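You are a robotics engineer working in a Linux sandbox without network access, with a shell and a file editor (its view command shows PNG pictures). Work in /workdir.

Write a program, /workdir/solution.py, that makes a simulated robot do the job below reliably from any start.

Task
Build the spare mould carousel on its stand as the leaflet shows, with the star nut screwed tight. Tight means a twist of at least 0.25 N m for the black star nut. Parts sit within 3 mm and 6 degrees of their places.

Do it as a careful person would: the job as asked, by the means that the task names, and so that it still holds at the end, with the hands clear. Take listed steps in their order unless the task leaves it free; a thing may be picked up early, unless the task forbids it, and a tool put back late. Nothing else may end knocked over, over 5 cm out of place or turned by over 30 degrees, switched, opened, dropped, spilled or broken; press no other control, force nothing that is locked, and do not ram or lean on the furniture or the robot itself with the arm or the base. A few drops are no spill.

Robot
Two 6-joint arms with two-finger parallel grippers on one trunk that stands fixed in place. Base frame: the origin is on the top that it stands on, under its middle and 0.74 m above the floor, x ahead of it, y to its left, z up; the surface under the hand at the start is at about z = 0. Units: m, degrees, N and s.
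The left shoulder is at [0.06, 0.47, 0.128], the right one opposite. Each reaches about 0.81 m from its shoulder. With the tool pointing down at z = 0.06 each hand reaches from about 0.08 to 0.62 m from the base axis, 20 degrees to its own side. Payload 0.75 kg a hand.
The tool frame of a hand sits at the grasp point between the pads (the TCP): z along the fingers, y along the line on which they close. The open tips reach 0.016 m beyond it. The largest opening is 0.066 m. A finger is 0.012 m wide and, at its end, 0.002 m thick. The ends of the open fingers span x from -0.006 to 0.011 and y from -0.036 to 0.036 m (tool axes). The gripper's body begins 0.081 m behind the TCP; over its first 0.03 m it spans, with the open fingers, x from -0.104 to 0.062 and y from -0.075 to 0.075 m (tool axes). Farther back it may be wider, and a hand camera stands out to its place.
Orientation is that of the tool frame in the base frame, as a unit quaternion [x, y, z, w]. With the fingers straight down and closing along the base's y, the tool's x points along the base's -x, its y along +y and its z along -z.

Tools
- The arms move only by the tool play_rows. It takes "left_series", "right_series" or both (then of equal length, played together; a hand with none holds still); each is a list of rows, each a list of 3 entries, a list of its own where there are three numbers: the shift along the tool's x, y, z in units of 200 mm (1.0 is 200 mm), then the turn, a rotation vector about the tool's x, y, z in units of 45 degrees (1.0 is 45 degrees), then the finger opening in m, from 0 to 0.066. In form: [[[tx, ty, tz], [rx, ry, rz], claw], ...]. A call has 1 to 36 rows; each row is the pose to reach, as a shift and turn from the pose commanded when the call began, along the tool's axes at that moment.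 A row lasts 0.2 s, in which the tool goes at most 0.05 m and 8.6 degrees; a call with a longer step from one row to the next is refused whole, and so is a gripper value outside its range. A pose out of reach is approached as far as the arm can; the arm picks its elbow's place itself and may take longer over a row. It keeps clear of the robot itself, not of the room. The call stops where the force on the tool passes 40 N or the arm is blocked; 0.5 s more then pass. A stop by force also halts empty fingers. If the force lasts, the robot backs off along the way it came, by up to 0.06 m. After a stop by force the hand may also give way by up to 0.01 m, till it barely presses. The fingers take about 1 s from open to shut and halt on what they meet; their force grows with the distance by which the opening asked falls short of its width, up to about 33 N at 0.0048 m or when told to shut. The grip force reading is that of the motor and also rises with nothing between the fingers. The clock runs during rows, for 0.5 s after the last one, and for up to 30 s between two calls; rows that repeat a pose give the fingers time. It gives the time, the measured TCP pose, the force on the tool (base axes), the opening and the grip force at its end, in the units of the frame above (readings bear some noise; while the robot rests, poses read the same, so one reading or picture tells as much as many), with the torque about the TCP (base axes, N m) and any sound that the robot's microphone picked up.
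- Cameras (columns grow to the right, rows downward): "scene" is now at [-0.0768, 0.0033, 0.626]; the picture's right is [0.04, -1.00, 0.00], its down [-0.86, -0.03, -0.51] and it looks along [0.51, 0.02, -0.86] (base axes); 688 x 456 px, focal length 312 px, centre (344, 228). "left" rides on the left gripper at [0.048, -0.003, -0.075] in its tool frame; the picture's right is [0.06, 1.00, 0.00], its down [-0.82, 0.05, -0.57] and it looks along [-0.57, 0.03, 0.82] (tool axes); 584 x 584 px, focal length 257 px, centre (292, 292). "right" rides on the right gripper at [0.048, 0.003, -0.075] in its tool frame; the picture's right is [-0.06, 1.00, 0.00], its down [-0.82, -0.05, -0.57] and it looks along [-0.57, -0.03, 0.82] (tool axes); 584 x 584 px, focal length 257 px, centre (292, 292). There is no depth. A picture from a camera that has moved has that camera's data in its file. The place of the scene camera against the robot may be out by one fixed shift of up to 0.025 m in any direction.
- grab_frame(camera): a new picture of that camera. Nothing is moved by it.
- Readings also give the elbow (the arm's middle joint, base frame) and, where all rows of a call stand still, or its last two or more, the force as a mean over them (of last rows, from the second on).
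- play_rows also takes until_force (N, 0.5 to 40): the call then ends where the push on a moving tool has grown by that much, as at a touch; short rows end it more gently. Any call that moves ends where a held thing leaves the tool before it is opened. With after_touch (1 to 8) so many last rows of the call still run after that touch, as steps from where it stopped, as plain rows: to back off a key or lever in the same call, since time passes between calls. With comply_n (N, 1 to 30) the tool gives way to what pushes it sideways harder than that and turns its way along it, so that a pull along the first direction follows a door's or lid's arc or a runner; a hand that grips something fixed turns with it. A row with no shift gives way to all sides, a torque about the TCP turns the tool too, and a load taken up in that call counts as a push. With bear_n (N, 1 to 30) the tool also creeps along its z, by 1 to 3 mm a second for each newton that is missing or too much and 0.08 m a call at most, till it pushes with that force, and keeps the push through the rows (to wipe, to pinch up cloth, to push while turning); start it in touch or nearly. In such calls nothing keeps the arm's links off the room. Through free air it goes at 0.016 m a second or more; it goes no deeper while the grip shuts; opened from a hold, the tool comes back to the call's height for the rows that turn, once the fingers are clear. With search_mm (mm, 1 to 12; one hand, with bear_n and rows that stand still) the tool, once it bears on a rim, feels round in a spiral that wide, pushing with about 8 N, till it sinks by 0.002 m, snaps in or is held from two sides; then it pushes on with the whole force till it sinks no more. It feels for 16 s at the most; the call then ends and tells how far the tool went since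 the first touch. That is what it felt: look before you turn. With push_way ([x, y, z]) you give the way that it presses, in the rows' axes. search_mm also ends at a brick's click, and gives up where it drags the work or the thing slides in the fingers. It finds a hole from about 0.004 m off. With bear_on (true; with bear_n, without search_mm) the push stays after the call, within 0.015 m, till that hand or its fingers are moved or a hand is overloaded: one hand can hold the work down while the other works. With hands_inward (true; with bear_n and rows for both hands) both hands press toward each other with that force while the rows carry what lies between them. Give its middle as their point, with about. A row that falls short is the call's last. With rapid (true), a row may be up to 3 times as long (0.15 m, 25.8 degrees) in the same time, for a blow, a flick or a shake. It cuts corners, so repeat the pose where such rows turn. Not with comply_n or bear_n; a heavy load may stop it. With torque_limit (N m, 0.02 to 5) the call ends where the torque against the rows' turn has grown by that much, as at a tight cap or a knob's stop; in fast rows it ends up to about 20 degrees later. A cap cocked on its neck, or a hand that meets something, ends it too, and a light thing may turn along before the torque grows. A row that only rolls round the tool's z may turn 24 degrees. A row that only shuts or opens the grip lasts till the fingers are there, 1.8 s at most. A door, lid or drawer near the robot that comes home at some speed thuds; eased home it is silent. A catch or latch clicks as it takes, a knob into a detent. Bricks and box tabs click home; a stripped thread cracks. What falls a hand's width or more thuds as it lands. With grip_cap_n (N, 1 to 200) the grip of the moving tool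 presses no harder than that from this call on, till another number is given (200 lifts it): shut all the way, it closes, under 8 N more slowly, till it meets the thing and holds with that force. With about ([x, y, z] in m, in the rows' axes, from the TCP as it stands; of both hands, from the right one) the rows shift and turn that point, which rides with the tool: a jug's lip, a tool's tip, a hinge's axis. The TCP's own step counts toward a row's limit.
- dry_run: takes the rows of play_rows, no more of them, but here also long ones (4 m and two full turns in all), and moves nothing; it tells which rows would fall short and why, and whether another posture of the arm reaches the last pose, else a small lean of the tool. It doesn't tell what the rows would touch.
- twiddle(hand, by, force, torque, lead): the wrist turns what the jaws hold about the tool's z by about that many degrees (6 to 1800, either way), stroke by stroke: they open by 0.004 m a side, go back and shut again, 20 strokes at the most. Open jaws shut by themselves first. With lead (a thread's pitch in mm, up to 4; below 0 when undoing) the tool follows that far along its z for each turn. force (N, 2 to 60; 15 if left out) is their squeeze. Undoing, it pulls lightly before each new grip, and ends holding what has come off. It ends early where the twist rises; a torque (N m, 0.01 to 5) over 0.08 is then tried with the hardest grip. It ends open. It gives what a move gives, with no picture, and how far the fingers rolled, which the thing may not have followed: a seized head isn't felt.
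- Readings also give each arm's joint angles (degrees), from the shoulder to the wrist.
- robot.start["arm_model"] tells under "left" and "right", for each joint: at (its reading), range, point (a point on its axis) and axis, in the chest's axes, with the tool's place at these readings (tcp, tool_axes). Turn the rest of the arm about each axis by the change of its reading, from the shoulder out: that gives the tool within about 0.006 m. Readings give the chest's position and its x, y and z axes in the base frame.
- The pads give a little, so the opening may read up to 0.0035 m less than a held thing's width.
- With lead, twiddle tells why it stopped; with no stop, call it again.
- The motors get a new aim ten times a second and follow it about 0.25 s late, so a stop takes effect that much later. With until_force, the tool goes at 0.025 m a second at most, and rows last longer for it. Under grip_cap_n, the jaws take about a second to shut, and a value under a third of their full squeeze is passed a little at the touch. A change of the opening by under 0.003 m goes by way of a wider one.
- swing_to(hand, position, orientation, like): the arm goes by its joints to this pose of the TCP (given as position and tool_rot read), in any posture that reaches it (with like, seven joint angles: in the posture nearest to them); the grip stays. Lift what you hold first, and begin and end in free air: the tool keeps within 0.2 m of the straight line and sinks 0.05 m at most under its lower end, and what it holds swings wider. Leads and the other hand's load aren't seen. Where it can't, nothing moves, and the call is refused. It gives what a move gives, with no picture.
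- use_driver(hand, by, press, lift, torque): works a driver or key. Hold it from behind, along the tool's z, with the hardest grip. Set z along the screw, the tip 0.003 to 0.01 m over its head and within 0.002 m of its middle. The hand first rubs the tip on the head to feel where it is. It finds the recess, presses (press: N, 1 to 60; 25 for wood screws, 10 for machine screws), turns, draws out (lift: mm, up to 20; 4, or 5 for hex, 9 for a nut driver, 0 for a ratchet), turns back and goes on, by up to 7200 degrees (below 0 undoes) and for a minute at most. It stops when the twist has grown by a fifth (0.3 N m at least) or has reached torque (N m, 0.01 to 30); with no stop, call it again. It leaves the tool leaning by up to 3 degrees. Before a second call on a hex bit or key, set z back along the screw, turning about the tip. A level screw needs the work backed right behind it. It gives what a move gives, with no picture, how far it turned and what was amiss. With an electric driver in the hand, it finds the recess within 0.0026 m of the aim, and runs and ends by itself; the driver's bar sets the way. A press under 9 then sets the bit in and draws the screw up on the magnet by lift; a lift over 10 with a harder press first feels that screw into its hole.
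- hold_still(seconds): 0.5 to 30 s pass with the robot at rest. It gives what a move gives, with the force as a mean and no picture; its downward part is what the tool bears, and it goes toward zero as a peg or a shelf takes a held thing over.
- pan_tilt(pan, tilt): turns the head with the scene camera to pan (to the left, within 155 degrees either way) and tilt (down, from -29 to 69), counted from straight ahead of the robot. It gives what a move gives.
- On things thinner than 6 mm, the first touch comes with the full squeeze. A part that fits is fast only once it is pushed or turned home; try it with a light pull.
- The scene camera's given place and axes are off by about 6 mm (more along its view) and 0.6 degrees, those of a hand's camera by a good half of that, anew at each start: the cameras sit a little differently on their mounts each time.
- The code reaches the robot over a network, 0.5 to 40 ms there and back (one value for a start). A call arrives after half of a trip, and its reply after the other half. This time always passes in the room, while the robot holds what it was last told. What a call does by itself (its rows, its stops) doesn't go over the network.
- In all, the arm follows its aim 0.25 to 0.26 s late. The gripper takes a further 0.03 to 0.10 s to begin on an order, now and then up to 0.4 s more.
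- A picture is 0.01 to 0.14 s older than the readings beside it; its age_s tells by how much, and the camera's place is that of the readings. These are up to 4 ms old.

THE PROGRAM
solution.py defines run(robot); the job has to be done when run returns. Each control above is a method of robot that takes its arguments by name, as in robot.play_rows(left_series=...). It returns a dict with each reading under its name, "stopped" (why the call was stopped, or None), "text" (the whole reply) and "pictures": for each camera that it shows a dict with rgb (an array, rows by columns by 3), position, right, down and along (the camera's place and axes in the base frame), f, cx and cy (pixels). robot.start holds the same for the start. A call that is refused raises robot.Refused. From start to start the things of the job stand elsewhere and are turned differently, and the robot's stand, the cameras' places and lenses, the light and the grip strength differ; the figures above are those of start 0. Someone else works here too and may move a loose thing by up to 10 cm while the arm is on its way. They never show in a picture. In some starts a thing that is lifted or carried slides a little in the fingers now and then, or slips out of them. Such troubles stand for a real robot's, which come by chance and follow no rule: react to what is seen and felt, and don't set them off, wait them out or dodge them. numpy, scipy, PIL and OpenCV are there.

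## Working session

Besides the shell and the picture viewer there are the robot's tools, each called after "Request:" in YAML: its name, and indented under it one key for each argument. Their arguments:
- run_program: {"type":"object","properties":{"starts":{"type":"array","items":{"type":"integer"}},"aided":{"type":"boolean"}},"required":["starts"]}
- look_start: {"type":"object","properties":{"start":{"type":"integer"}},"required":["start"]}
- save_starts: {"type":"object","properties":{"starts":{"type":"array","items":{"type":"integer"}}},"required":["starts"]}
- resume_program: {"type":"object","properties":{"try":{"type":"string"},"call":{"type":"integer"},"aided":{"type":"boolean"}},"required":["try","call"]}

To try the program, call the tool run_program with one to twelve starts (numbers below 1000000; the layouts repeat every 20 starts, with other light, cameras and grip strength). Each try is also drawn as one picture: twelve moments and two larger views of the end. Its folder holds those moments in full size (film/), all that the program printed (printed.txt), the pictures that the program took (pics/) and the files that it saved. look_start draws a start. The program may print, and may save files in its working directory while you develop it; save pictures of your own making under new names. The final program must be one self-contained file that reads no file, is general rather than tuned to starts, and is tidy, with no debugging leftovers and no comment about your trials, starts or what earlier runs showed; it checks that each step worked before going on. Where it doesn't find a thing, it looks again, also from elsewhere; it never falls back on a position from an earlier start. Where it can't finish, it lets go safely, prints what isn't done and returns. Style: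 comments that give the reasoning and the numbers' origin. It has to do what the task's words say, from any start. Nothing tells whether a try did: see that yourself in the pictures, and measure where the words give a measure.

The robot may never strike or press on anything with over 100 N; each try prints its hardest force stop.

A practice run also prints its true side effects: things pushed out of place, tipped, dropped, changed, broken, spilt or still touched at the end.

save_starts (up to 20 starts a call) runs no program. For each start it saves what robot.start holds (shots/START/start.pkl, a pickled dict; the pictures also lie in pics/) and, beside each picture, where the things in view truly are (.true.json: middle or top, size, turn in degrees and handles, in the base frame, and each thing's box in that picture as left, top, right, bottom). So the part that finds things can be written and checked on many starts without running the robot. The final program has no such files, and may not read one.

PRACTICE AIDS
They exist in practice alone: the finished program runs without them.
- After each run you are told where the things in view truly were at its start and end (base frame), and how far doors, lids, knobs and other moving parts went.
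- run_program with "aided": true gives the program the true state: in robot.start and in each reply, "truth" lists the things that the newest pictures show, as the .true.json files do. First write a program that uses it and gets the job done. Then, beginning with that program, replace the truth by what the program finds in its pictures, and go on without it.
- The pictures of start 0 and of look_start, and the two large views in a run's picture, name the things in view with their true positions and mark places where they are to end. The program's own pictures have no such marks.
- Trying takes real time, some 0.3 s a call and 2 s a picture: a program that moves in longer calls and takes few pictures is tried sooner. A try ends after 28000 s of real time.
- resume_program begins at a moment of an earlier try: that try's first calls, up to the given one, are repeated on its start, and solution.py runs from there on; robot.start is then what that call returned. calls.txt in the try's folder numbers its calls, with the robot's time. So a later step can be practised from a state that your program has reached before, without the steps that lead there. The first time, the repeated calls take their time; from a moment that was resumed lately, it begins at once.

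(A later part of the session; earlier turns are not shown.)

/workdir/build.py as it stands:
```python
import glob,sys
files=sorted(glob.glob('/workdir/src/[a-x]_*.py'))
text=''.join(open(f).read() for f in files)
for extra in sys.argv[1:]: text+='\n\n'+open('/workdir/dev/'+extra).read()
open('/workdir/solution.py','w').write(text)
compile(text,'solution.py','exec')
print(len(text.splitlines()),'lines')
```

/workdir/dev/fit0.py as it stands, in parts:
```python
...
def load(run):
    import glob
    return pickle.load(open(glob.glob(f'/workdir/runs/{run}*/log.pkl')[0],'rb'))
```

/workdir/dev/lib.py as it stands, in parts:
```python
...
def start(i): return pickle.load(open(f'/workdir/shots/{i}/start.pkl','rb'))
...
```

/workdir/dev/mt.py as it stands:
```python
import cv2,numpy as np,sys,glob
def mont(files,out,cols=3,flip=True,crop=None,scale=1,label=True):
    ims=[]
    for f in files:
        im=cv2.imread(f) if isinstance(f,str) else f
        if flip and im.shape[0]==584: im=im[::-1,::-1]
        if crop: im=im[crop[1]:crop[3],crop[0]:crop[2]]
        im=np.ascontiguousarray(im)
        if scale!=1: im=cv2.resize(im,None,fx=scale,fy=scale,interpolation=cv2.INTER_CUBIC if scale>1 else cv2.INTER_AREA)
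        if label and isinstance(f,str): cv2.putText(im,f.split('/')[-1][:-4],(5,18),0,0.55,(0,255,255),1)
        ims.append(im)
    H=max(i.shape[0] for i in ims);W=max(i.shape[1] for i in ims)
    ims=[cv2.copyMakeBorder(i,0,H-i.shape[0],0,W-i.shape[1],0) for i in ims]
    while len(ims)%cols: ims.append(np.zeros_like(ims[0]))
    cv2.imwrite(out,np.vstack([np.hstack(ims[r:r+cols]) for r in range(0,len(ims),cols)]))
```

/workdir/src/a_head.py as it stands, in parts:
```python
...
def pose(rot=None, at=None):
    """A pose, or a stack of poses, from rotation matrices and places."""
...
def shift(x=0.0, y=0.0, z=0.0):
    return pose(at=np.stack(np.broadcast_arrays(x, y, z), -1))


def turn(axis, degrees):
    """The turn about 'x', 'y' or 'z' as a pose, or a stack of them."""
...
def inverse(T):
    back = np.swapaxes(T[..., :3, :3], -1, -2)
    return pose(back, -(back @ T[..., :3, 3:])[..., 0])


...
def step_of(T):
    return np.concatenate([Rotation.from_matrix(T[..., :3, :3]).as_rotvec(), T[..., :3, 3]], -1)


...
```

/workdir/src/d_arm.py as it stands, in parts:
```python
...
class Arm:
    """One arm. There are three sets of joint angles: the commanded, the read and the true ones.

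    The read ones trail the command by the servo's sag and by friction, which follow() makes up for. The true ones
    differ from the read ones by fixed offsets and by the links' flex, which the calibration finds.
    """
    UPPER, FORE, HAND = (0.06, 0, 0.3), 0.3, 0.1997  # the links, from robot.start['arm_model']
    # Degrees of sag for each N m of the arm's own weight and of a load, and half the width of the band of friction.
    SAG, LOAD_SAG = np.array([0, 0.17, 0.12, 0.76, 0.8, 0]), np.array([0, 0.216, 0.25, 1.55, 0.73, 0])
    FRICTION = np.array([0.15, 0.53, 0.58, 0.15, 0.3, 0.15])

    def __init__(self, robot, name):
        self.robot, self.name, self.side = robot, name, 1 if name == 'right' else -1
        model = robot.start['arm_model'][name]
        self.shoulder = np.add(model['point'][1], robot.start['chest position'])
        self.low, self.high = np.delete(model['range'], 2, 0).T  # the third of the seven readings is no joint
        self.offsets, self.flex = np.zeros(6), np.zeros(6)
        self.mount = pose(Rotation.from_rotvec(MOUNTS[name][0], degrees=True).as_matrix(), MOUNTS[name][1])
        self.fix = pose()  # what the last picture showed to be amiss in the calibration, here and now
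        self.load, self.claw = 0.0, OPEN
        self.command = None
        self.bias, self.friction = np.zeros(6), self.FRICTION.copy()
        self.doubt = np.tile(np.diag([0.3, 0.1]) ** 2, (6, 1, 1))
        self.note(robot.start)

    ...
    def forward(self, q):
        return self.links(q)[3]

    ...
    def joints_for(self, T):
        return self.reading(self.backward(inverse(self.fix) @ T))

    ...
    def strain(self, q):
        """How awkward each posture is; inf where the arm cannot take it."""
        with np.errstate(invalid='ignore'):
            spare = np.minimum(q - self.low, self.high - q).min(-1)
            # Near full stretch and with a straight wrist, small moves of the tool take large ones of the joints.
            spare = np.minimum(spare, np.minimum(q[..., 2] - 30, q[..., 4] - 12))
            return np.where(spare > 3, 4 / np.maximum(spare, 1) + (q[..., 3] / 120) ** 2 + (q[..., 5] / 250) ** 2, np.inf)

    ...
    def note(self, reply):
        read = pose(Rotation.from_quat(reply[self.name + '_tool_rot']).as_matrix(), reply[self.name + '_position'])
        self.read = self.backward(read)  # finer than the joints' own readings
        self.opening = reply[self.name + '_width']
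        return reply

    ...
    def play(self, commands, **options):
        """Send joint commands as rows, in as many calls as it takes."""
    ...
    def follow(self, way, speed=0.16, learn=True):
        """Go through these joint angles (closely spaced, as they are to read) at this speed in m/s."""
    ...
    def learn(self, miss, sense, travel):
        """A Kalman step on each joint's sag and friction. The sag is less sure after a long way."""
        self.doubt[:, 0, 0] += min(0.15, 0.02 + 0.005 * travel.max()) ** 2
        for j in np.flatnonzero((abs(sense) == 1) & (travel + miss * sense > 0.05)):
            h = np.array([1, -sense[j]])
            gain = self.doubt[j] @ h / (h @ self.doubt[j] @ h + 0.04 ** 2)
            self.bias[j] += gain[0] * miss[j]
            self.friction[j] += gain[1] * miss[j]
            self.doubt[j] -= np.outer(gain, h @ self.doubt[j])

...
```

```bash
cd /workdir/dev; head -12 ../runs/007_start0/printed.txt; python3 - <<'E'
from lib import *
import pickle
class R: start=start(0)
A={n:Arm(R,n) for n in('left','right')}
log=pickle.load(open('../runs/004_start0/log.pkl','rb'))
D=[];X={'left':[],'right':[]};Y={'left':[],'right':[]}
for e in log:
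    r=e[1]
    if e[0]=='swing':
        last=r; continue
    h=list(r['pictures'])[0]; a=A[h]; v=r['pictures'][h]
    C=pose(Rotation.from_matrix(np.stack([v['right'],v['down'],v['along']],1)).as_matrix(),v['position'])
    T=pose(Rotation.from_quat(last[h+'_tool_rot']).as_matrix(),last[h+'_position']); F=a.forward(np.delete(last[h+'_joint angles'],2))
    D.append(step_of(inverse(F)@T)); X[h].append(step_of(inverse(T@a.mount)@C)); Y[h].append(step_of(inverse(F@a.mount)@C))
k=np.r_[[57.3]*3,[1e3]*3]
print('tool vs joints',np.mean(D,0)*k,np.std(D,0)*k)
for h in X: print(h,'cam vs tool',np.std(X[h],0)*k,'cam vs joints',np.std(Y[h],0)*k)
# the idle arm
for h in('right',):
    q=[np.r_[e[1][h+'_position'],e[1][h+'_tool_rot'],e[1][h+'_joint angles']] for e in log if e[0]=='swing'][8:20]
    print(np.array(q))
E
```

```text
l  err mm [-0.4  0.8  0.1] dq [-0.14 -0.24  0.14 -0.06 -0.12 -0.04] t 4.7
r  err mm [-1.2 -0.6  0.2] dq [-0.13 -0.38  0.22  0.05 -0.09 -0.12] t 9.0
l far err mm [ 1.61 -2.98  1.41] dq [ 0.07  0.36 -0.53  0.01 -0.24 -0.02] t 12.7
l fix err mm [-0.59  0.52 -1.69] dq [ 0.01  0.01  0.25  0.01 -0.03 -0.26] t 14.2
l fix err mm [-0.79  1.02 -1.59] dq [-0.01 -0.02  0.22  0.03  0.15  0.06] t 15.8
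l near err mm [ 0.17 -0.76  0.12] dq [ 0.09  0.02  0.03 -0.14 -0.22  0.08] t 17.3
l fix err mm [-0.53  0.44 -0.18] dq [ 0.07 -0.05  0.05 -0.1   0.15 -0.1 ] t 18.8
l down err mm [ 0.47 -0.16  1.82] dq [ 0.07 -0.02 -0.27 -0.24  0.23  0.27] t 21.3
creep [0.17 0.14 1.02]
sync [0.17 0.14 1.02] [ 0.   -0.1   0.16  0.08 -0.17 -0.06]
l far err mm [-2.69  1.39  0.36] dq [ 0.06 -0.42  0.45  0.22  0.15  0.02] t 31.2
l fix err mm [ 1.01 -1.11  0.46] dq [-0.09  0.06 -0.06  0.21 -0.34 -0.33] t 32.8
tool vs joints [ 0.0083 -0.042  -0.0131  0.1632  0.0764 -0.1672] [0.062  0.0548 0.0768 0.3069 0.3154 0.3089]
left cam vs tool [0.0555 0.0531 0.056  0.5863 0.3841 0.2885] cam vs joints [0.0425 0.0612 0.0543 0.3471 0.2747 0.3254]
right cam vs tool [0.0607 0.0631 0.0613 0.6302 0.2913 0.4814] cam vs joints [0.0603 0.067  0.0524 0.5676 0.4773 0.5554]
[[  0.2519  -0.3485   0.2968  -0.001    1.      -0.006   -0.004   32.7    -23.       0.      99.7     -0.3    104.      32.5   ]
 [  0.2518  -0.3486   0.2967  -0.001    1.      -0.006   -0.004   32.7    -23.       0.      99.7     -0.3    104.      32.5   ]
 [  0.2517  -0.3486   0.2967  -0.001    1.      -0.006   -0.004   32.7    -23.       0.      99.7     -0.3    104.      32.5   ]
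 [  0.2517  -0.3487   0.2966  -0.001    1.      -0.006   -0.005   32.6    -23.       0.      99.8     -0.3    104.1     32.5   ]
 [  0.2516  -0.3488   0.2966  -0.001    1.      -0.006   -0.005   32.6    -23.       0.      99.8     -0.3    104.1     32.5   ]
 [  0.2516  -0.3487   0.2964  -0.001    1.      -0.006   -0.005   32.6    -23.       0.      99.8     -0.3    104.1     32.5   ]
 [  0.2515  -0.3488   0.2964  -0.001    1.      -0.006   -0.005   32.6    -23.1      0.      99.8     -0.3    104.1     32.5   ]
 [  0.2514  -0.3488   0.2964  -0.001    1.      -0.006   -0.005   32.6    -23.1      0.      99.8     -0.3    104.1     32.5   ]
 [  0.2513  -0.3489   0.2963  -0.001    1.      -0.006   -0.005   32.6    -23.1      0.      99.8     -0.3    104.1     32.5   ]
 [  0.2512  -0.349    0.2963   0.       1.      -0.006   -0.005   32.6    -23.1      0.      99.8     -0.3    104.1     32.4   ]
 [  0.2512  -0.349    0.2964   0.       1.      -0.006   -0.005   32.6    -23.1      0.      99.9     -0.3    104.1     32.4   ]
 [  0.2511  -0.3491   0.2964   0.       1.      -0.006   -0.005   32.6    -23.1      0.      99.9     -0.3    104.1     32.4   ]]
```

```bash
cd /workdir/dev; python3 - <<'E'
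from lib import *
import pickle
np.set_printoptions(precision=2)
for s in (0,1):
  log=pickle.load(open(f'../runs/007_start{s}/log.pkl','rb'))
  for n in('left','right'):
    L=[e for e in log if e['n']==n]
    d=np.array([e['q']-e['q0'] for e in L]); sn=np.clip(d/0.02,-1,1); led=np.array([e['cmd'] for e in L])+sn*np.array([e['fr'] for e in L])
    off=np.array([e['read'] for e in L])-led; tq=np.array([e['tq'] for e in L]); mv=np.array([e['read']-e['q0'] for e in L])
    for j in range(6):
        m=(abs(d[:,j])>0.1)&(mv[:,j]*d[:,j]>0)&(abs(mv[:,j])>0.1)
        A=np.c_[np.ones(m.sum()),-sn[m,j],tq[m,j]*(j in(1,2,3,4))]; x=np.linalg.lstsq(A,off[m,j],rcond=None)[0]
        print(s,n,j,m.sum(),x,'rms %.3f'%(A@x-off[m,j]).std())
    if s==0 and n=='left':
        for i in range(1,20): print(L[i]['tag'].ljust(5),'want',d[i],'moved',mv[i],'off',off[i])
E
```

```text
0 left 0 20 [0.05 0.1  0.  ] rms 0.148
0 left 1 27 [0.07 0.43 0.12] rms 0.180
0 left 2 26 [ 0.97  0.44 -0.12] rms 0.118
0 left 3 22 [-0.05  0.08  0.69] rms 0.154
0 left 4 31 [-0.1   0.19  0.43] rms 0.127
0 left 5 29 [0.09 0.06 0.  ] rms 0.199
far   want [ 36.18  22.01  -0.64 -13.61 -47.87  13.74] moved [ 36.25  22.37  -1.17 -13.6  -48.11  13.72] off [-0.2   0.42  0.67  0.32  0.29 -0.2 ]
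fix   want [-0.07 -0.36  0.53 -0.01  0.24  0.02] moved [-0.06 -0.35  0.79  0.    0.21 -0.24] off [ 0.05  1.22  0.11  0.27 -0.3  -0.46]
fix   want [-0.01 -0.01 -0.25 -0.01  0.03  0.26] moved [-0.02 -0.02 -0.03  0.01  0.18  0.32] off [-0.01  0.9   0.92  0.28 -0.16 -0.14]
near  want [-0.04 -0.38  0.15 -0.   -0.13 -0.12] moved [ 0.06 -0.36  0.18 -0.14 -0.35 -0.04] off [0.14 1.23 0.11 0.03 0.11 0.2 ]
fix   want [-0.09 -0.02 -0.03  0.14  0.22 -0.08] moved [-0.02 -0.07  0.03  0.04  0.37 -0.18] off [ 0.12  1.14  0.76 -0.09 -0.11  0.03]
down  want [-0.07  0.71  4.06 -0.71 -4.78  1.51] moved [ 0.    0.69  3.78 -0.95 -4.55  1.78] off [ 0.12  0.39 -0.17  0.07  0.45  0.1 ]
far   want [ -0.23   9.48 -20.13  25.4   19.48 -61.79] moved [ -0.18   9.06 -19.68  25.63  19.63 -61.76] off [ 0.11  0.13  0.99 -0.25 -0.01  0.17]
fix   want [-0.06  0.42 -0.45 -0.22 -0.15 -0.02] moved [-0.15  0.48 -0.51 -0.01 -0.48 -0.36] off [-0.04  0.22  0.9   0.12  0.09 -0.17]
fix   want [ 0.09 -0.06  0.06 -0.21  0.34  0.33] moved [ 0.35  0.03 -0.05 -0.28  0.54  0.53] off [-0.01  1.12  0.14 -0.17  0.05  0.06]
near  want [-0.44  0.34 -0.61  0.11  0.11 -0.32] moved [-0.28  0.32 -0.66  0.07  0.27 -0.31] off [ 0.2   0.18  0.87 -0.3   0.1   0.05]
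fix   want [-0.16  0.02  0.05  0.04 -0.16 -0.02] moved [-0.17  0.12  0.09  0.14 -0.32 -0.08] off [ 0.12  0.29  0.26 -0.19  0.16 -0.03]
down  want [ 0.    0.05  4.55  0.23 -4.49 -0.9 ] moved [ 0.12  0.08  4.13  0.13 -4.35 -0.9 ] off [ 0.14  0.26 -0.16 -0.34  0.38  0.05]
far   want [ -0.53  -6.68   8.38 -19.98   5.12  71.73] moved [ -0.53  -6.33   8.44 -19.82   5.    71.56] off [ 0.12  1.29  0.03  0.27 -0.15 -0.16]
fix   want [ 0.01 -0.35 -0.06 -0.16  0.12  0.17] moved [-0.03 -0.37  0.02 -0.27  0.13  0.33] off [-0.02  1.25  0.82  0.15 -0.15  0.01]
fix   want [ 0.04  0.02 -0.08  0.11 -0.   -0.16] moved [ 0.15  0.04 -0.07 -0.04  0.06  0.26] off [ 0.07  0.42  0.75 -0.06  0.07  0.4 ]
near  want [-0.4  -0.23  0.12  0.21 -0.03 -0.74] moved [-0.42 -0.01 -0.01  0.01  0.03 -0.54] off [ 0.15  1.47 -0.09 -0.11  0.2   0.17]
fix   want [ 0.02 -0.22  0.13  0.2  -0.05 -0.2 ] moved [ 0.   -0.03  0.03 -0.   -0.    0.  ] off [ 0.03  1.44 -0.06 -0.11  0.19  0.3 ]
down  want [ 0.01  0.45  4.19 -0.06 -4.72  0.58] moved [ 0.08  0.13  4.23 -0.17 -4.54  0.81] off [0.11 0.08 0.07 0.09 0.33 0.25]
far   want [-29.18 -15.98   6.77  30.14   3.2  -91.63] moved [-29.12 -15.86   6.71  29.88   3.01 -91.59] off [ 0.22  0.92  0.01 -0.59 -0.17  0.28]
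0 right 0 18 [0.03 0.16 0.  ] rms 0.099
0 right 1 27 [0.03 0.55 0.13] rms 0.187
0 right 2 29 [ 1.43  0.43 -0.22] rms 0.200
0 right 3 21 [0.01 0.06 0.05] rms 0.138
0 right 4 28 [-0.02  0.01  0.26] rms 0.148
0 right 5 23 [-0.03  0.01  0.  ] rms 0.112
1 left 0 17 [0.01 0.18 0.  ] rms 0.090
1 left 1 25 [-0.18  0.65  0.18] rms 0.251
1 left 2 33 [-2.    0.33  0.62] rms 0.185
1 left 3 17 [0.02 0.13 0.41] rms 0.155
1 left 4 36 [-0.04  0.2   0.69] rms 0.174
1 left 5 25 [-0.01  0.17  0.  ] rms 0.146
1 right 0 20 [-0.    0.07  0.  ] rms 0.104
1 right 1 26 [-0.33  0.55  0.23] rms 0.156
1 right 2 32 [0.14 0.4  0.08] rms 0.190
1 right 3 16 [-0.01  0.1   0.59] rms 0.100
1 right 4 30 [-0.13  0.14  0.81] rms 0.170
1 right 5 28 [0.04 0.09 0.  ] rms 0.181
```

```bash
cd /workdir; cat > dev/x1.py <<'E'
import pickle
def down(yaw=0,pitch=0): return turn('z',yaw)@turn('y',180-pitch)
def run(robot):
    np.set_printoptions(precision=2,suppress=True,linewidth=200)
    f=open('out.txt','w')
    a=Arm(robot,'left'); T=shift(.3,.15,.22)@down(-50,20); a.follow(np.linspace(a.read,a.joints_for(T),30)[1:])
    c=a.command.copy()
    def show(tag,r): print(tag,a.read-c,np.delete(r['left_joint angles'],2)-c,(a.forward(a.read)[:3,3]-a.forward(c)[:3,3])*1e3,r['time_s'],file=f)
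    for i in range(4): show('zero',a.play(c[None]))
    for d in ([0,0,0,0,0,3],[2,2,2,2,2,2],[-2,-2,-2,-2,-2,-2]):
        for i in range(5):
            show('back',a.play(np.array([c+d,c+d,c+d,c,c,c,c])))
    for i in range(4): show('zero',a.play(c[None]))
    for i in range(5):
        a.play(np.array([c+2,c+2,c+2])); show('two ',a.play(np.array([c,c,c,c])))
    for i in range(10):
        show('ramp',a.play(np.array([c+0.15*(i+1)]*2)))
    for i in range(4): show('wait',a.note(robot.hold_still(seconds=3)))
    f.close()
E
python3 build.py x1.py
```

```text
692 lines
```

Request:
run_program:
  starts: [0]

```text
start 0: the program ran to its end; ended at 74 s after 49 calls; force stops 0; side effects: none; picture: runs/008_start0/film.png
truly, at the start (base frame, m): brass thrust ring middle [0.493, 0.387, 0.005], turned -124.0 degrees; index plate middle [0.172, 0.246, 0.019], turned 10.0 degrees; nylon cup mould middle [0.415, -0.02, 0.024], turned -173.0 degrees; brass ejector middle [0.109, 0.003, 0.011], turned 154.0 degrees; nylon cup mould middle [0.197, -0.148, 0.024], turned -14.0 degrees; brass ejector middle [0.582, -0.287, 0.011], turned -127.0 degrees; nylon cup mould middle [0.317, -0.121, 0.024], turned -175.0 degrees; brass ejector middle [0.112, -0.179, 0.011], turned -26.0 degrees; nylon cup mould middle [0.301, -0.214, 0.024], turned 164.0 degrees; brass ejector middle [0.489, -0.253, 0.011], turned -92.0 degrees; nylon cup mould middle [0.194, 0.016, 0.024], turned 98.0 degrees; brass ejector middle [0.15, -0.276, 0.011], turned 138.0 degrees; blue clamp bell middle [0.433, -0.168, 0.025], turned 120.0 degrees; black star nut middle [0.383, 0.156, 0.01], turned -58.0 degrees; carousel leaflet middle [0.615, 0.04, 0.133], turned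 -91.0 degrees; guide pillar middle [0.42, 0.455, 0.066], turned -90.0 degrees
truly, at the end (base frame, m): brass thrust ring middle [0.493, 0.387, 0.005], turned -124.0 degrees; index plate middle [0.172, 0.246, 0.019], turned 10.0 degrees; nylon cup mould middle [0.415, -0.02, 0.024], turned -173.0 degrees; brass ejector middle [0.109, 0.003, 0.011], turned 154.0 degrees; nylon cup mould middle [0.197, -0.148, 0.024], turned -14.0 degrees; brass ejector middle [0.582, -0.287, 0.011], turned -127.0 degrees; nylon cup mould middle [0.317, -0.121, 0.024], turned -175.0 degrees; brass ejector middle [0.112, -0.179, 0.011], turned -26.0 degrees; nylon cup mould middle [0.301, -0.214, 0.024], turned 164.0 degrees; brass ejector middle [0.489, -0.253, 0.011], turned -92.0 degrees; nylon cup mould middle [0.194, 0.016, 0.024], turned 98.0 degrees; brass ejector middle [0.15, -0.276, 0.011], turned 138.0 degrees; blue clamp bell middle [0.433, -0.168, 0.025], turned 120.0 degrees; black star nut middle [0.383, 0.156, 0.01], turned -58.0 degrees; carousel leaflet middle [0.615, 0.04, 0.133], turned -91.0 degrees; guide pillar middle [0.42, 0.455, 0.066], turned -90.0 degrees
```

```bash
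cd /workdir; cat runs/008_start0/out.txt
```

```text
zero [ 0.11  0.79  0.54 -0.14  0.16  0.04] [ 0.14  0.88  0.44 -0.16  0.26 -0.03] [-0.9   0.74 -9.19] 5.0
zero [ 0.11  0.79  0.52 -0.14  0.18  0.04] [ 0.14  0.88  0.44 -0.16  0.26 -0.03] [-0.9   0.74 -9.09] 5.7
zero [ 0.11  0.79  0.51 -0.14  0.2   0.04] [ 0.14  0.88  0.44 -0.16  0.26 -0.03] [-0.9   0.74 -8.99] 6.4
zero [ 0.11  0.79  0.51 -0.14  0.2   0.04] [ 0.14  0.78  0.44 -0.16  0.26 -0.03] [-0.9   0.74 -8.99] 7.1
back [ 0.01  0.7   0.6   0.01 -0.03  0.12] [-0.06  0.78  0.44  0.14  0.16 -0.03] [-0.6   0.64 -8.69] 9.1
back [-0.01  0.68  0.59  0.06  0.   -0.13] [-0.06  0.78  0.44  0.14  0.16 -0.13] [-0.7   0.74 -8.59] 11.0
back [-0.02  0.73  0.48  0.08  0.15  0.06] [-0.06  0.78  0.34  0.04  0.26 -0.03] [-0.7   0.74 -8.39] 12.9
back [-0.01  0.67  0.52  0.06  0.08 -0.13] [-0.06  0.78  0.34  0.04  0.26 -0.23] [-0.7   0.74 -8.19] 14.8
back [0.02 0.67 0.5  0.   0.1  0.17] [-0.06  0.78  0.34  0.04  0.26  0.17] [-0.7   0.74 -8.09] 16.7
back [0.16 1.41 0.69 0.19 0.52 0.22] [0.14 1.48 0.54 0.24 0.56 0.27] [ -2.5    0.54 -14.89] 18.6
back [0.19 1.31 0.72 0.09 0.64 0.16] [0.14 1.38 0.64 0.14 0.56 0.17] [ -2.8    1.14 -14.59] 20.5
back [ 0.17  1.23  0.71 -0.    0.11  0.23] [0.14 1.28 0.64 0.04 0.16 0.07] [ -1.5    0.04 -13.29] 22.4
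back [0.19 1.3  0.68 0.06 0.58 0.02] [ 0.14  1.38  0.54  0.04  0.56 -0.13] [ -2.5    0.94 -14.19] 24.3
back [ 0.21  1.2   0.89 -0.08  0.13  0.34] [0.14 1.38 0.74 0.04 0.26 0.17] [ -2.     0.64 -14.29] 26.2
back [ 0.03  0.2  -0.03 -0.33 -0.03  0.01] [ 0.04  0.28 -0.16 -0.26  0.06 -0.13] [ 1.    0.04 -1.09] 28.1
back [ 0.11  0.15 -0.03 -0.39 -0.09 -0.06] [ 0.14  0.28 -0.26 -0.46  0.06 -0.03] [ 0.8  -0.26 -0.69] 30.1
back [ 0.08 -0.07  0.27 -0.26 -0.37  0.04] [ 0.04  0.08  0.04 -0.06 -0.24 -0.13] [ 0.3   0.04 -0.79] 31.9
back [ 0.29  0.39 -0.03 -0.2   0.19  0.28] [ 0.34  0.48 -0.16 -0.16  0.26  0.17] [-1.   -0.96 -2.79] 33.9
back [ 0.12  0.21 -0.05 -0.23 -0.09 -0.08] [ 0.14  0.28 -0.26 -0.26  0.06 -0.13] [ 0.4  -0.76 -0.99] 35.8
zero [ 0.14  0.2   0.01 -0.24 -0.14 -0.07] [ 0.14  0.38 -0.16 -0.26  0.06 -0.13] [ 0.3  -0.76 -1.29] 36.5
zero [ 0.14  0.18  0.08 -0.24 -0.18 -0.06] [ 0.14  0.38 -0.16 -0.26  0.06 -0.13] [ 0.2  -0.66 -1.49] 37.2
zero [ 0.09  0.3  -0.06 -0.28  0.   -0.05] [ 0.14  0.38 -0.16 -0.26  0.06 -0.13] [ 0.6  -0.46 -1.69] 37.9
zero [ 0.1   0.27  0.01 -0.28 -0.04 -0.04] [ 0.14  0.38 -0.16 -0.26  0.06 -0.13] [ 0.5  -0.36 -1.89] 38.6
two  [ 0.05  1.19  1.07  0.3   0.19 -0.07] [ 0.04  1.28  0.94  0.24  0.26 -0.13] [ -2.6    1.34 -15.39] 41.0
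two  [ 0.02  1.25  0.93  0.21  0.08 -0.19] [ 0.04  1.38  0.74  0.24  0.26 -0.13] [ -1.6    0.84 -14.79] 43.4
two  [0.07 1.15 1.04 0.14 0.32 0.25] [0.14 1.28 0.84 0.04 0.36 0.27] [ -2.5    1.84 -15.09] 45.9
two  [-0.05  1.18  0.93  0.09  0.45  0.03] [-0.06  1.28  0.84  0.14  0.46 -0.03] [ -1.7    2.44 -14.79] 48.3
two  [ 0.19  1.03  0.94 -0.08  0.39  0.16] [ 0.24  1.08  0.84 -0.06  0.36  0.17] [ -2.6    1.84 -13.69] 50.7
ramp [ 0.29  0.98  0.96 -0.18  0.33  0.29] [ 0.24  1.08  0.84 -0.06  0.36  0.17] [ -2.9    1.54 -13.39] 51.6
ramp [0.22 0.92 1.03 0.23 0.24 0.11] [0.24 1.08 0.84 0.14 0.36 0.17] [ -3.6    1.14 -13.39] 52.5
ramp [0.42 0.87 1.06 0.3  0.33 0.45] [0.34 1.08 0.84 0.54 0.46 0.27] [ -5.2    0.54 -13.29] 53.4
ramp [0.4  0.98 0.92 0.55 0.75 0.36] [0.44 1.08 0.84 0.54 0.66 0.27] [ -6.1    0.74 -13.69] 54.3
ramp [0.67 0.97 0.99 0.56 0.64 0.63] [0.74 1.08 0.84 0.54 0.66 0.67] [ -7.6   -0.46 -13.89] 55.2
ramp [0.68 1.17 1.23 0.81 0.86 0.63] [0.74 1.28 1.04 0.74 1.06 0.67] [ -9.1    0.14 -17.09] 56.1
ramp [0.96 1.2  1.5  0.78 0.93 0.96] [0.94 1.28 1.44 0.84 0.96 0.97] [-11.3    0.04 -19.09] 57.0
ramp [1.01 1.35 1.57 1.4  0.88 1.11] [1.04 1.48 1.44 1.34 0.96 1.07] [-13.1   -1.36 -20.49] 58.0
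ramp [1.23 1.39 1.77 1.21 0.96 1.53] [1.14 1.48 1.64 1.34 0.96 1.27] [-14.4   -1.06 -22.09] 58.9
ramp [1.43 1.57 1.8  1.67 1.12 1.61] [1.44 1.68 1.64 1.64 1.16 1.57] [-17.    -2.36 -23.69] 59.8
wait [1.35 1.54 2.02 1.75 1.04 1.55] [1.44 1.68 1.74 1.64 1.26 1.57] [-17.1   -1.66 -24.79] 63.3
wait [1.41 1.64 1.98 1.69 1.14 1.63] [1.44 1.78 1.84 1.64 1.26 1.57] [-17.3   -1.76 -25.29] 66.8
wait [1.37 1.67 2.02 1.76 1.17 1.57] [1.44 1.78 1.84 1.64 1.26 1.57] [-17.4   -1.56 -25.79] 70.3
wait [1.38 1.65 2.11 1.72 1.25 1.59] [1.44 1.78 1.94 1.64 1.36 1.57] [-17.7   -0.96 -26.29] 73.8
```

```bash
cd /workdir; python3 - <<'E'
import re
s=open('src/d_arm.py').read()
s=s.replace("SAG, LOAD_SAG = np.array([0, 0.17, 0.12, 0.76, 0.8, 0])","SAG, LOAD_SAG = np.array([0, 0.15, 0.14, 0.6, 0.6, 0])")
s=s.replace("FRICTION = np.array([0.15, 0.53, 0.58, 0.15, 0.3, 0.15])","FRICTION = np.array([0.13, 0.54, 0.43, 0.1, 0.15, 0.08])")
s=s.replace("np.diag([0.3, 0.1]) ** 2","np.diag([0.15, 0.06]) ** 2")
s=s.replace("min(0.15, 0.02 + 0.005 * travel.max()) ** 2","min(0.1, 0.02 + 0.003 * travel.max()) ** 2")
s=s.replace("(travel + miss * sense > 0.05)","(travel > 0.2)").replace("0.04 ** 2)","0.15 ** 2)")
open('src/d_arm.py','w').write(s)
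E
cat > dev/x1.py <<'E'
import pickle
def down(yaw=0,pitch=0): return turn('z',yaw)@turn('y',180-pitch)
def run(robot):
    log=[('start',robot.start)]
    L,R=Arm(robot,'left'),Arm(robot,'right')
    def go(a,x,y,z,yaw,pitch):
        q=a.joints_for(shift(x,-y*a.side,z)@down(yaw*a.side,pitch)); assert np.isfinite(a.strain(q)),(x,y,q)
        return a.follow(np.linspace(a.read,q,30)[1:])
    for a in (L,R): go(a,.27,.43,.3,0,0)
    r=robot.pan_tilt(pan=0,tilt=60); log.append(('move',r)); log.append(('scene',robot.grab_frame(camera='scene')))
    for a in (L,R):
        for p in ((.33,.14,.23,50,10),(.45,.30,.22,0,0),(.30,.34,.22,-20,-10),(.16,.17,.22,100,0)):
            log.append(('move',go(a,*p))); log.append((a.name,robot.grab_frame(camera=a.name)))
        go(a,.27,.43,.3,0,0)
    pickle.dump(log,open('log.pkl','wb'))
E
python3 build.py x1.py
```

```text
688 lines
```

Request:
run_program:
  starts: [0,1,7,11,12,14]
  aided: true

```text
start 0: the program ran to its end; ended at 53 s after 26 calls; force stops 0; side effects: none; picture: runs/009_start0/film.png
truly, at the start (base frame, m): brass thrust ring middle [0.493, 0.387, 0.005], turned -124.0 degrees; index plate middle [0.172, 0.246, 0.019], turned 10.0 degrees; nylon cup mould middle [0.415, -0.02, 0.024], turned -173.0 degrees; brass ejector middle [0.109, 0.003, 0.011], turned 154.0 degrees; nylon cup mould middle [0.197, -0.148, 0.024], turned -14.0 degrees; brass ejector middle [0.582, -0.287, 0.011], turned -127.0 degrees; nylon cup mould middle [0.317, -0.121, 0.024], turned -175.0 degrees; brass ejector middle [0.112, -0.179, 0.011], turned -26.0 degrees; nylon cup mould middle [0.301, -0.214, 0.024], turned 164.0 degrees; brass ejector middle [0.489, -0.253, 0.011], turned -92.0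 degrees; nylon cup mould middle [0.194, 0.016, 0.024], turned 98.0 degrees; brass ejector middle [0.15, -0.276, 0.011], turned 138.0 degrees; blue clamp bell middle [0.433, -0.168, 0.025], turned 120.0 degrees; black star nut middle [0.383, 0.156, 0.01], turned -58.0 degrees; carousel leaflet middle [0.615, 0.04, 0.133], turned -91.0 degrees; guide pillar middle [0.42, 0.455, 0.066], turned -90.0 degrees
truly, at the end (base frame, m): brass thrust ring middle [0.493, 0.387, 0.005], turned -124.0 degrees; index plate middle [0.172, 0.246, 0.019], turned 10.0 degrees; nylon cup mould middle [0.415, -0.02, 0.024], turned -173.0 degrees; brass ejector middle [0.109, 0.003, 0.011], turned 154.0 degrees; nylon cup mould middle [0.197, -0.148, 0.024], turned -14.0 degrees; brass ejector middle [0.582, -0.287, 0.011], turned -127.0 degrees; nylon cup mould middle [0.317, -0.121, 0.024], turned -175.0 degrees; brass ejector middle [0.112, -0.179, 0.011], turned -26.0 degrees; nylon cup mould middle [0.301, -0.214, 0.024], turned 164.0 degrees; brass ejector middle [0.489, -0.253, 0.011], turned -92.0 degrees; nylon cup mould middle [0.194, 0.016, 0.024], turned 98.0 degrees; brass ejector middle [0.15, -0.276, 0.011], turned 138.0 degrees; blue clamp bell middle [0.433, -0.168, 0.025], turned 120.0 degrees; black star nut middle [0.383, 0.156, 0.01], turned -58.0 degrees; guide pillar middle [0.42, 0.455, 0.066], turned -90.0 degrees; guide pillar middle [0.42, 0.505, 0.066], turned -90.0 degrees

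start 1: the program ran to its end; ended at 54 s after 26 calls; force stops 0; side effects: none; picture: runs/009_start1/film.png
truly, at the start (base frame, m): brass thrust ring middle [0.588, 0.39, 0.005], turned 96.0 degrees; index plate middle [0.18, 0.209, 0.019], turned 112.0 degrees; nylon cup mould middle [0.462, -0.157, 0.024], turned -124.0 degrees; brass ejector middle [0.317, -0.026, 0.016], turned -2.0 degrees; nylon cup mould middle [0.492, -0.38, 0.024], turned 151.0 degrees; brass ejector middle [0.167, -0.29, 0.011], turned -163.0 degrees; nylon cup mould middle [0.102, 0.02, 0.024], turned -14.0 degrees; brass ejector middle [0.253, -0.099, 0.011], turned -165.0 degrees; nylon cup mould middle [0.143, -0.143, 0.024], turned -160.0 degrees; brass ejector middle [0.296, -0.37, 0.011], turned 10.0 degrees; nylon cup mould middle [0.273, -0.214, 0.024], turned -156.0 degrees; brass ejector middle [0.38, -0.034, 0.011], turned 28.0 degrees; blue clamp bell middle [0.556, -0.27, 0.025], turned -24.0 degrees; black star nut middle [0.426, 0.155, 0.01], turned 28.0 degrees; carousel leaflet middle [0.622, 0.054, 0.133], turned -90.0 degrees; guide pillar middle [0.42, 0.455, 0.066], turned -90.0 degrees
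truly, at the end (base frame, m): brass thrust ring middle [0.588, 0.39, 0.005], turned 96.0 degrees; index plate middle [0.18, 0.209, 0.019], turned 112.0 degrees; nylon cup mould middle [0.462, -0.157, 0.024], turned -124.0 degrees; brass ejector middle [0.317, -0.026, 0.016], turned -2.0 degrees; nylon cup mould middle [0.492, -0.38, 0.024], turned 151.0 degrees; brass ejector middle [0.167, -0.29, 0.011], turned -163.0 degrees; nylon cup mould middle [0.102, 0.02, 0.024], turned -14.0 degrees; brass ejector middle [0.253, -0.099, 0.011], turned -165.0 degrees; nylon cup mould middle [0.143, -0.143, 0.024], turned -160.0 degrees; brass ejector middle [0.296, -0.37, 0.011], turned 10.0 degrees; nylon cup mould middle [0.273, -0.214, 0.024], turned -156.0 degrees; brass ejector middle [0.38, -0.034, 0.011], turned 28.0 degrees; blue clamp bell middle [0.556, -0.27, 0.025], turned -24.0 degrees; black star nut middle [0.426, 0.155, 0.01], turned 28.0 degrees; guide pillar middle [0.42, 0.455, 0.066], turned -90.0 degrees; guide pillar middle [0.42, 0.505, 0.066], turned -90.0 degrees

start 7: the program ran to its end; ended at 54 s after 26 calls; force stops 0; side effects: none; picture: runs/009_start7/film.png
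truly, at the start (base frame, m): brass thrust ring middle [0.348, 0.373, 0.005], turned 176.0 degrees; index plate middle [0.162, 0.216, 0.019], turned 118.0 degrees; nylon cup mould middle [0.052, -0.225, 0.024], turned -22.0 degrees; brass ejector middle [0.564, -0.369, 0.011], turned -43.0 degrees; nylon cup mould middle [0.2, -0.162, 0.024], turned -91.0 degrees; brass ejector middle [0.286, -0.104, 0.011], turned 78.0 degrees; nylon cup mould middle [0.124, 0.011, 0.024], turned -133.0 degrees; brass ejector middle [0.365, 0.002, 0.016], turned 11.0 degrees; nylon cup mould middle [0.196, -0.377, 0.024], turned -5.0 degrees; brass ejector middle [0.09, -0.106, 0.011], turned 114.0 degrees; nylon cup mould middle [0.611, -0.207, 0.024], turned -141.0 degrees; brass ejector middle [0.339, -0.187, 0.011], turned -138.0 degrees; blue clamp bell middle [0.434, -0.149, 0.025], turned 116.0 degrees; black star nut middle [0.348, 0.163, 0.01], turned -45.0 degrees; carousel leaflet middle [0.616, 0.084, 0.133], turned -89.0 degrees
truly, at the end (base frame, m): brass thrust ring middle [0.348, 0.373, 0.005], turned 176.0 degrees; index plate middle [0.162, 0.216, 0.019], turned 118.0 degrees; nylon cup mould middle [0.052, -0.225, 0.024], turned -22.0 degrees; brass ejector middle [0.564, -0.369, 0.011], turned -43.0 degrees; nylon cup mould middle [0.2, -0.162, 0.024], turned -91.0 degrees; brass ejector middle [0.286, -0.104, 0.011], turned 78.0 degrees; nylon cup mould middle [0.124, 0.011, 0.024], turned -133.0 degrees; brass ejector middle [0.365, 0.002, 0.016], turned 11.0 degrees; nylon cup mould middle [0.196, -0.377, 0.024], turned -5.0 degrees; brass ejector middle [0.09, -0.106, 0.011], turned 114.0 degrees; nylon cup mould middle [0.611, -0.207, 0.024],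 turned -141.0 degrees; brass ejector middle [0.339, -0.187, 0.011], turned -138.0 degrees; blue clamp bell middle [0.434, -0.149, 0.025], turned 116.0 degrees; black star nut middle [0.348, 0.163, 0.01], turned -45.0 degrees; guide pillar middle [0.42, 0.455, 0.066], turned -90.0 degrees; guide pillar middle [0.42, 0.505, 0.066], turned -90.0 degrees

start 11: the program ran to its end; ended at 55 s after 26 calls; force stops 0; side effects: none; picture: runs/009_start11/film.png
truly, at the start (base frame, m): brass thrust ring middle [0.499, 0.435, 0.005], turned -94.0 degrees; index plate middle [0.183, 0.172, 0.019], turned 98.0 degrees; nylon cup mould middle [0.315, -0.162, 0.024], turned -165.0 degrees; brass ejector middle [0.41, -0.234, 0.011], turned 118.0 degrees; nylon cup mould middle [0.019, -0.264, 0.024], turned -100.0 degrees; brass ejector middle [0.577, -0.338, 0.011], turned 178.0 degrees; nylon cup mould middle [0.409, -0.036, 0.024], turned 100.0 degrees; brass ejector middle [0.155, -0.002, 0.011], turned -76.0 degrees; nylon cup mould middle [0.159, -0.238, 0.024], turned -32.0 degrees; brass ejector middle [0.303, -0.279, 0.029], turned -171.0 degrees; nylon cup mould middle [0.427, 0.055, 0.024], turned -97.0 degrees; brass ejector middle [0.595, -0.195, 0.011], turned 10.0 degrees; blue clamp bell middle [0.244, -0.414, 0.025], turned -87.0 degrees; black star nut middle [0.347, 0.252, 0.01], turned 83.0 degrees; carousel leaflet middle [0.59, 0.103, 0.133], turned -88.0 degrees
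truly, at the end (base frame, m): brass thrust ring middle [0.499, 0.435, 0.005], turned -94.0 degrees; index plate middle [0.183, 0.172, 0.019], turned 98.0 degrees; nylon cup mould middle [0.315, -0.162, 0.024], turned -165.0 degrees; brass ejector middle [0.41, -0.234, 0.011], turned 118.0 degrees; nylon cup mould middle [0.019, -0.264, 0.024], turned -100.0 degrees; brass ejector middle [0.577, -0.338, 0.011], turned 178.0 degrees; nylon cup mould middle [0.409, -0.036, 0.024], turned 100.0 degrees; brass ejector middle [0.155, -0.002, 0.011], turned -76.0 degrees; nylon cup mould middle [0.159, -0.238, 0.024], turned -32.0 degrees; brass ejector middle [0.303, -0.279, 0.029], turned -171.0 degrees; nylon cup mould middle [0.427, 0.055, 0.024], turned -97.0 degrees; brass ejector middle [0.595, -0.195, 0.011], turned 10.0 degrees; blue clamp bell middle [0.244, -0.414, 0.025], turned -87.0 degrees; black star nut middle [0.347, 0.252, 0.01], turned 83.0 degrees; guide pillar middle [0.42, 0.455, 0.066], turned -90.0 degrees; guide pillar middle [0.42, 0.505, 0.066], turned -90.0 degrees

start 12: the program ran to its end; ended at 52 s after 26 calls; force stops 0; side effects: none; picture: runs/009_start12/film.png
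truly, at the start (base frame, m): brass thrust ring middle [0.469, 0.387, 0.005], turned 83.0 degrees; index plate middle [0.211, 0.185, 0.019], turned -6.0 degrees; nylon cup mould middle [0.289, -0.175, 0.024], turned -111.0 degrees; brass ejector middle [0.272, -0.344, 0.011], turned -73.0 degrees; nylon cup mould middle [0.127, 0.013, 0.024], turned 161.0 degrees; brass ejector middle [0.149, -0.137, 0.011], turned 23.0 degrees; nylon cup mould middle [0.256, -0.06, 0.024], turned -102.0 degrees; brass ejector middle [0.135, -0.328, 0.011], turned -31.0 degrees; nylon cup mould middle [0.379, -0.369, 0.024], turned 42.0 degrees; brass ejector middle [0.063, -0.246, 0.011], turned 87.0 degrees; nylon cup mould middle [0.371, -0.05, 0.024], turned 53.0 degrees; brass ejector middle [0.458, -0.182, 0.011], turned 32.0 degrees; blue clamp bell middle [0.511, -0.37, 0.025], turned 9.0 degrees; black star nut middle [0.423, 0.167, 0.01], turned 34.0 degrees; guide pillar middle [0.42, 0.455, 0.066], turned -90.0 degrees; guide pillar middle [0.42, 0.505, 0.066], turned -90.0 degrees
truly, at the end (base frame, m): brass thrust ring middle [0.469, 0.387, 0.005], turned 83.0 degrees; index plate middle [0.211, 0.185, 0.019], turned -6.0 degrees; nylon cup mould middle [0.289, -0.175, 0.024], turned -111.0 degrees; brass ejector middle [0.272, -0.344, 0.011], turned -73.0 degrees; nylon cup mould middle [0.127, 0.013, 0.024], turned 161.0 degrees; brass ejector middle [0.149, -0.137, 0.011], turned 23.0 degrees; nylon cup mould middle [0.256, -0.06, 0.024], turned -102.0 degrees; brass ejector middle [0.135, -0.328, 0.011], turned -31.0 degrees; nylon cup mould middle [0.379, -0.369, 0.024], turned 42.0 degrees; brass ejector middle [0.063, -0.246, 0.011], turned 87.0 degrees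; nylon cup mould middle [0.371, -0.05, 0.024], turned 53.0 degrees; brass ejector middle [0.458, -0.182, 0.011], turned 32.0 degrees; blue clamp bell middle [0.511, -0.37, 0.025], turned 9.0 degrees; black star nut middle [0.423, 0.167, 0.01], turned 34.0 degrees; guide pillar middle [0.42, 0.455, 0.066], turned -90.0 degrees; guide pillar middle [0.42, 0.505, 0.066], turned -90.0 degrees

start 14: the program ran to its end; ended at 55 s after 26 calls; force stops 0; side effects: none; picture: runs/009_start14/film.png
truly, at the start (base frame, m): brass thrust ring middle [0.485, 0.36, 0.005], turned -162.0 degrees; index plate middle [0.164, 0.24, 0.019], turned 104.0 degrees; nylon cup mould middle [0.407, 0.099, 0.024], turned -105.0 degrees; brass ejector middle [0.105, -0.329, 0.011], turned -167.0 degrees; nylon cup mould middle [0.241, -0.138, 0.024], turned 101.0 degrees; brass ejector middle [0.616, -0.236, 0.011], turned -58.0 degrees; nylon cup mould middle [0.355, -0.372, 0.024], turned 34.0 degrees; brass ejector middle [0.346, -0.122, 0.011], turned 55.0 degrees; nylon cup mould middle [0.25, -0.417, 0.024], turned 103.0 degrees; brass ejector middle [0.404, -0.033, 0.011], turned 46.0 degrees; nylon cup mould middle [0.054, -0.114, 0.024], turned -109.0 degrees; brass ejector middle [0.334, -0.032, 0.016], turned 5.0 degrees; blue clamp bell middle [0.166, -0.01, 0.025], turned 89.0 degrees; black star nut middle [0.447, 0.2, 0.01], turned 100.0 degrees; carousel leaflet middle [0.614, 0.05, 0.133], turned -90.0 degrees
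truly, at the end (base frame, m): brass thrust ring middle [0.485, 0.36, 0.005], turned -162.0 degrees; index plate middle [0.164, 0.24, 0.019], turned 104.0 degrees; nylon cup mould middle [0.407, 0.099, 0.024], turned -105.0 degrees; brass ejector middle [0.105, -0.329, 0.011], turned -167.0 degrees; nylon cup mould middle [0.241, -0.138, 0.024], turned 101.0 degrees; brass ejector middle [0.616, -0.236, 0.011], turned -58.0 degrees; nylon cup mould middle [0.355, -0.372, 0.024], turned 34.0 degrees; brass ejector middle [0.346, -0.122, 0.011], turned 55.0 degrees; nylon cup mould middle [0.25, -0.417, 0.024], turned 103.0 degrees; brass ejector middle [0.404, -0.033, 0.011], turned 46.0 degrees; nylon cup mould middle [0.054, -0.114, 0.024], turned -109.0 degrees; brass ejector middle [0.334, -0.032, 0.016], turned 5.0 degrees; blue clamp bell middle [0.166, -0.01, 0.025], turned 89.0 degrees; black star nut middle [0.447, 0.2, 0.01], turned 100.0 degrees; guide pillar middle [0.42, 0.455, 0.066], turned -90.0 degrees; guide pillar middle [0.42, 0.505, 0.066], turned -90.0 degrees
```

```bash
cd /workdir/dev; python3 -c "
from mt import mont
import glob
f=sorted(glob.glob('../runs/009_start11/pics/0*.png'))[3:]
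mont(f,'../view/a.png',cols=3,scale=0.7)
"
```

```text
(no output)
```

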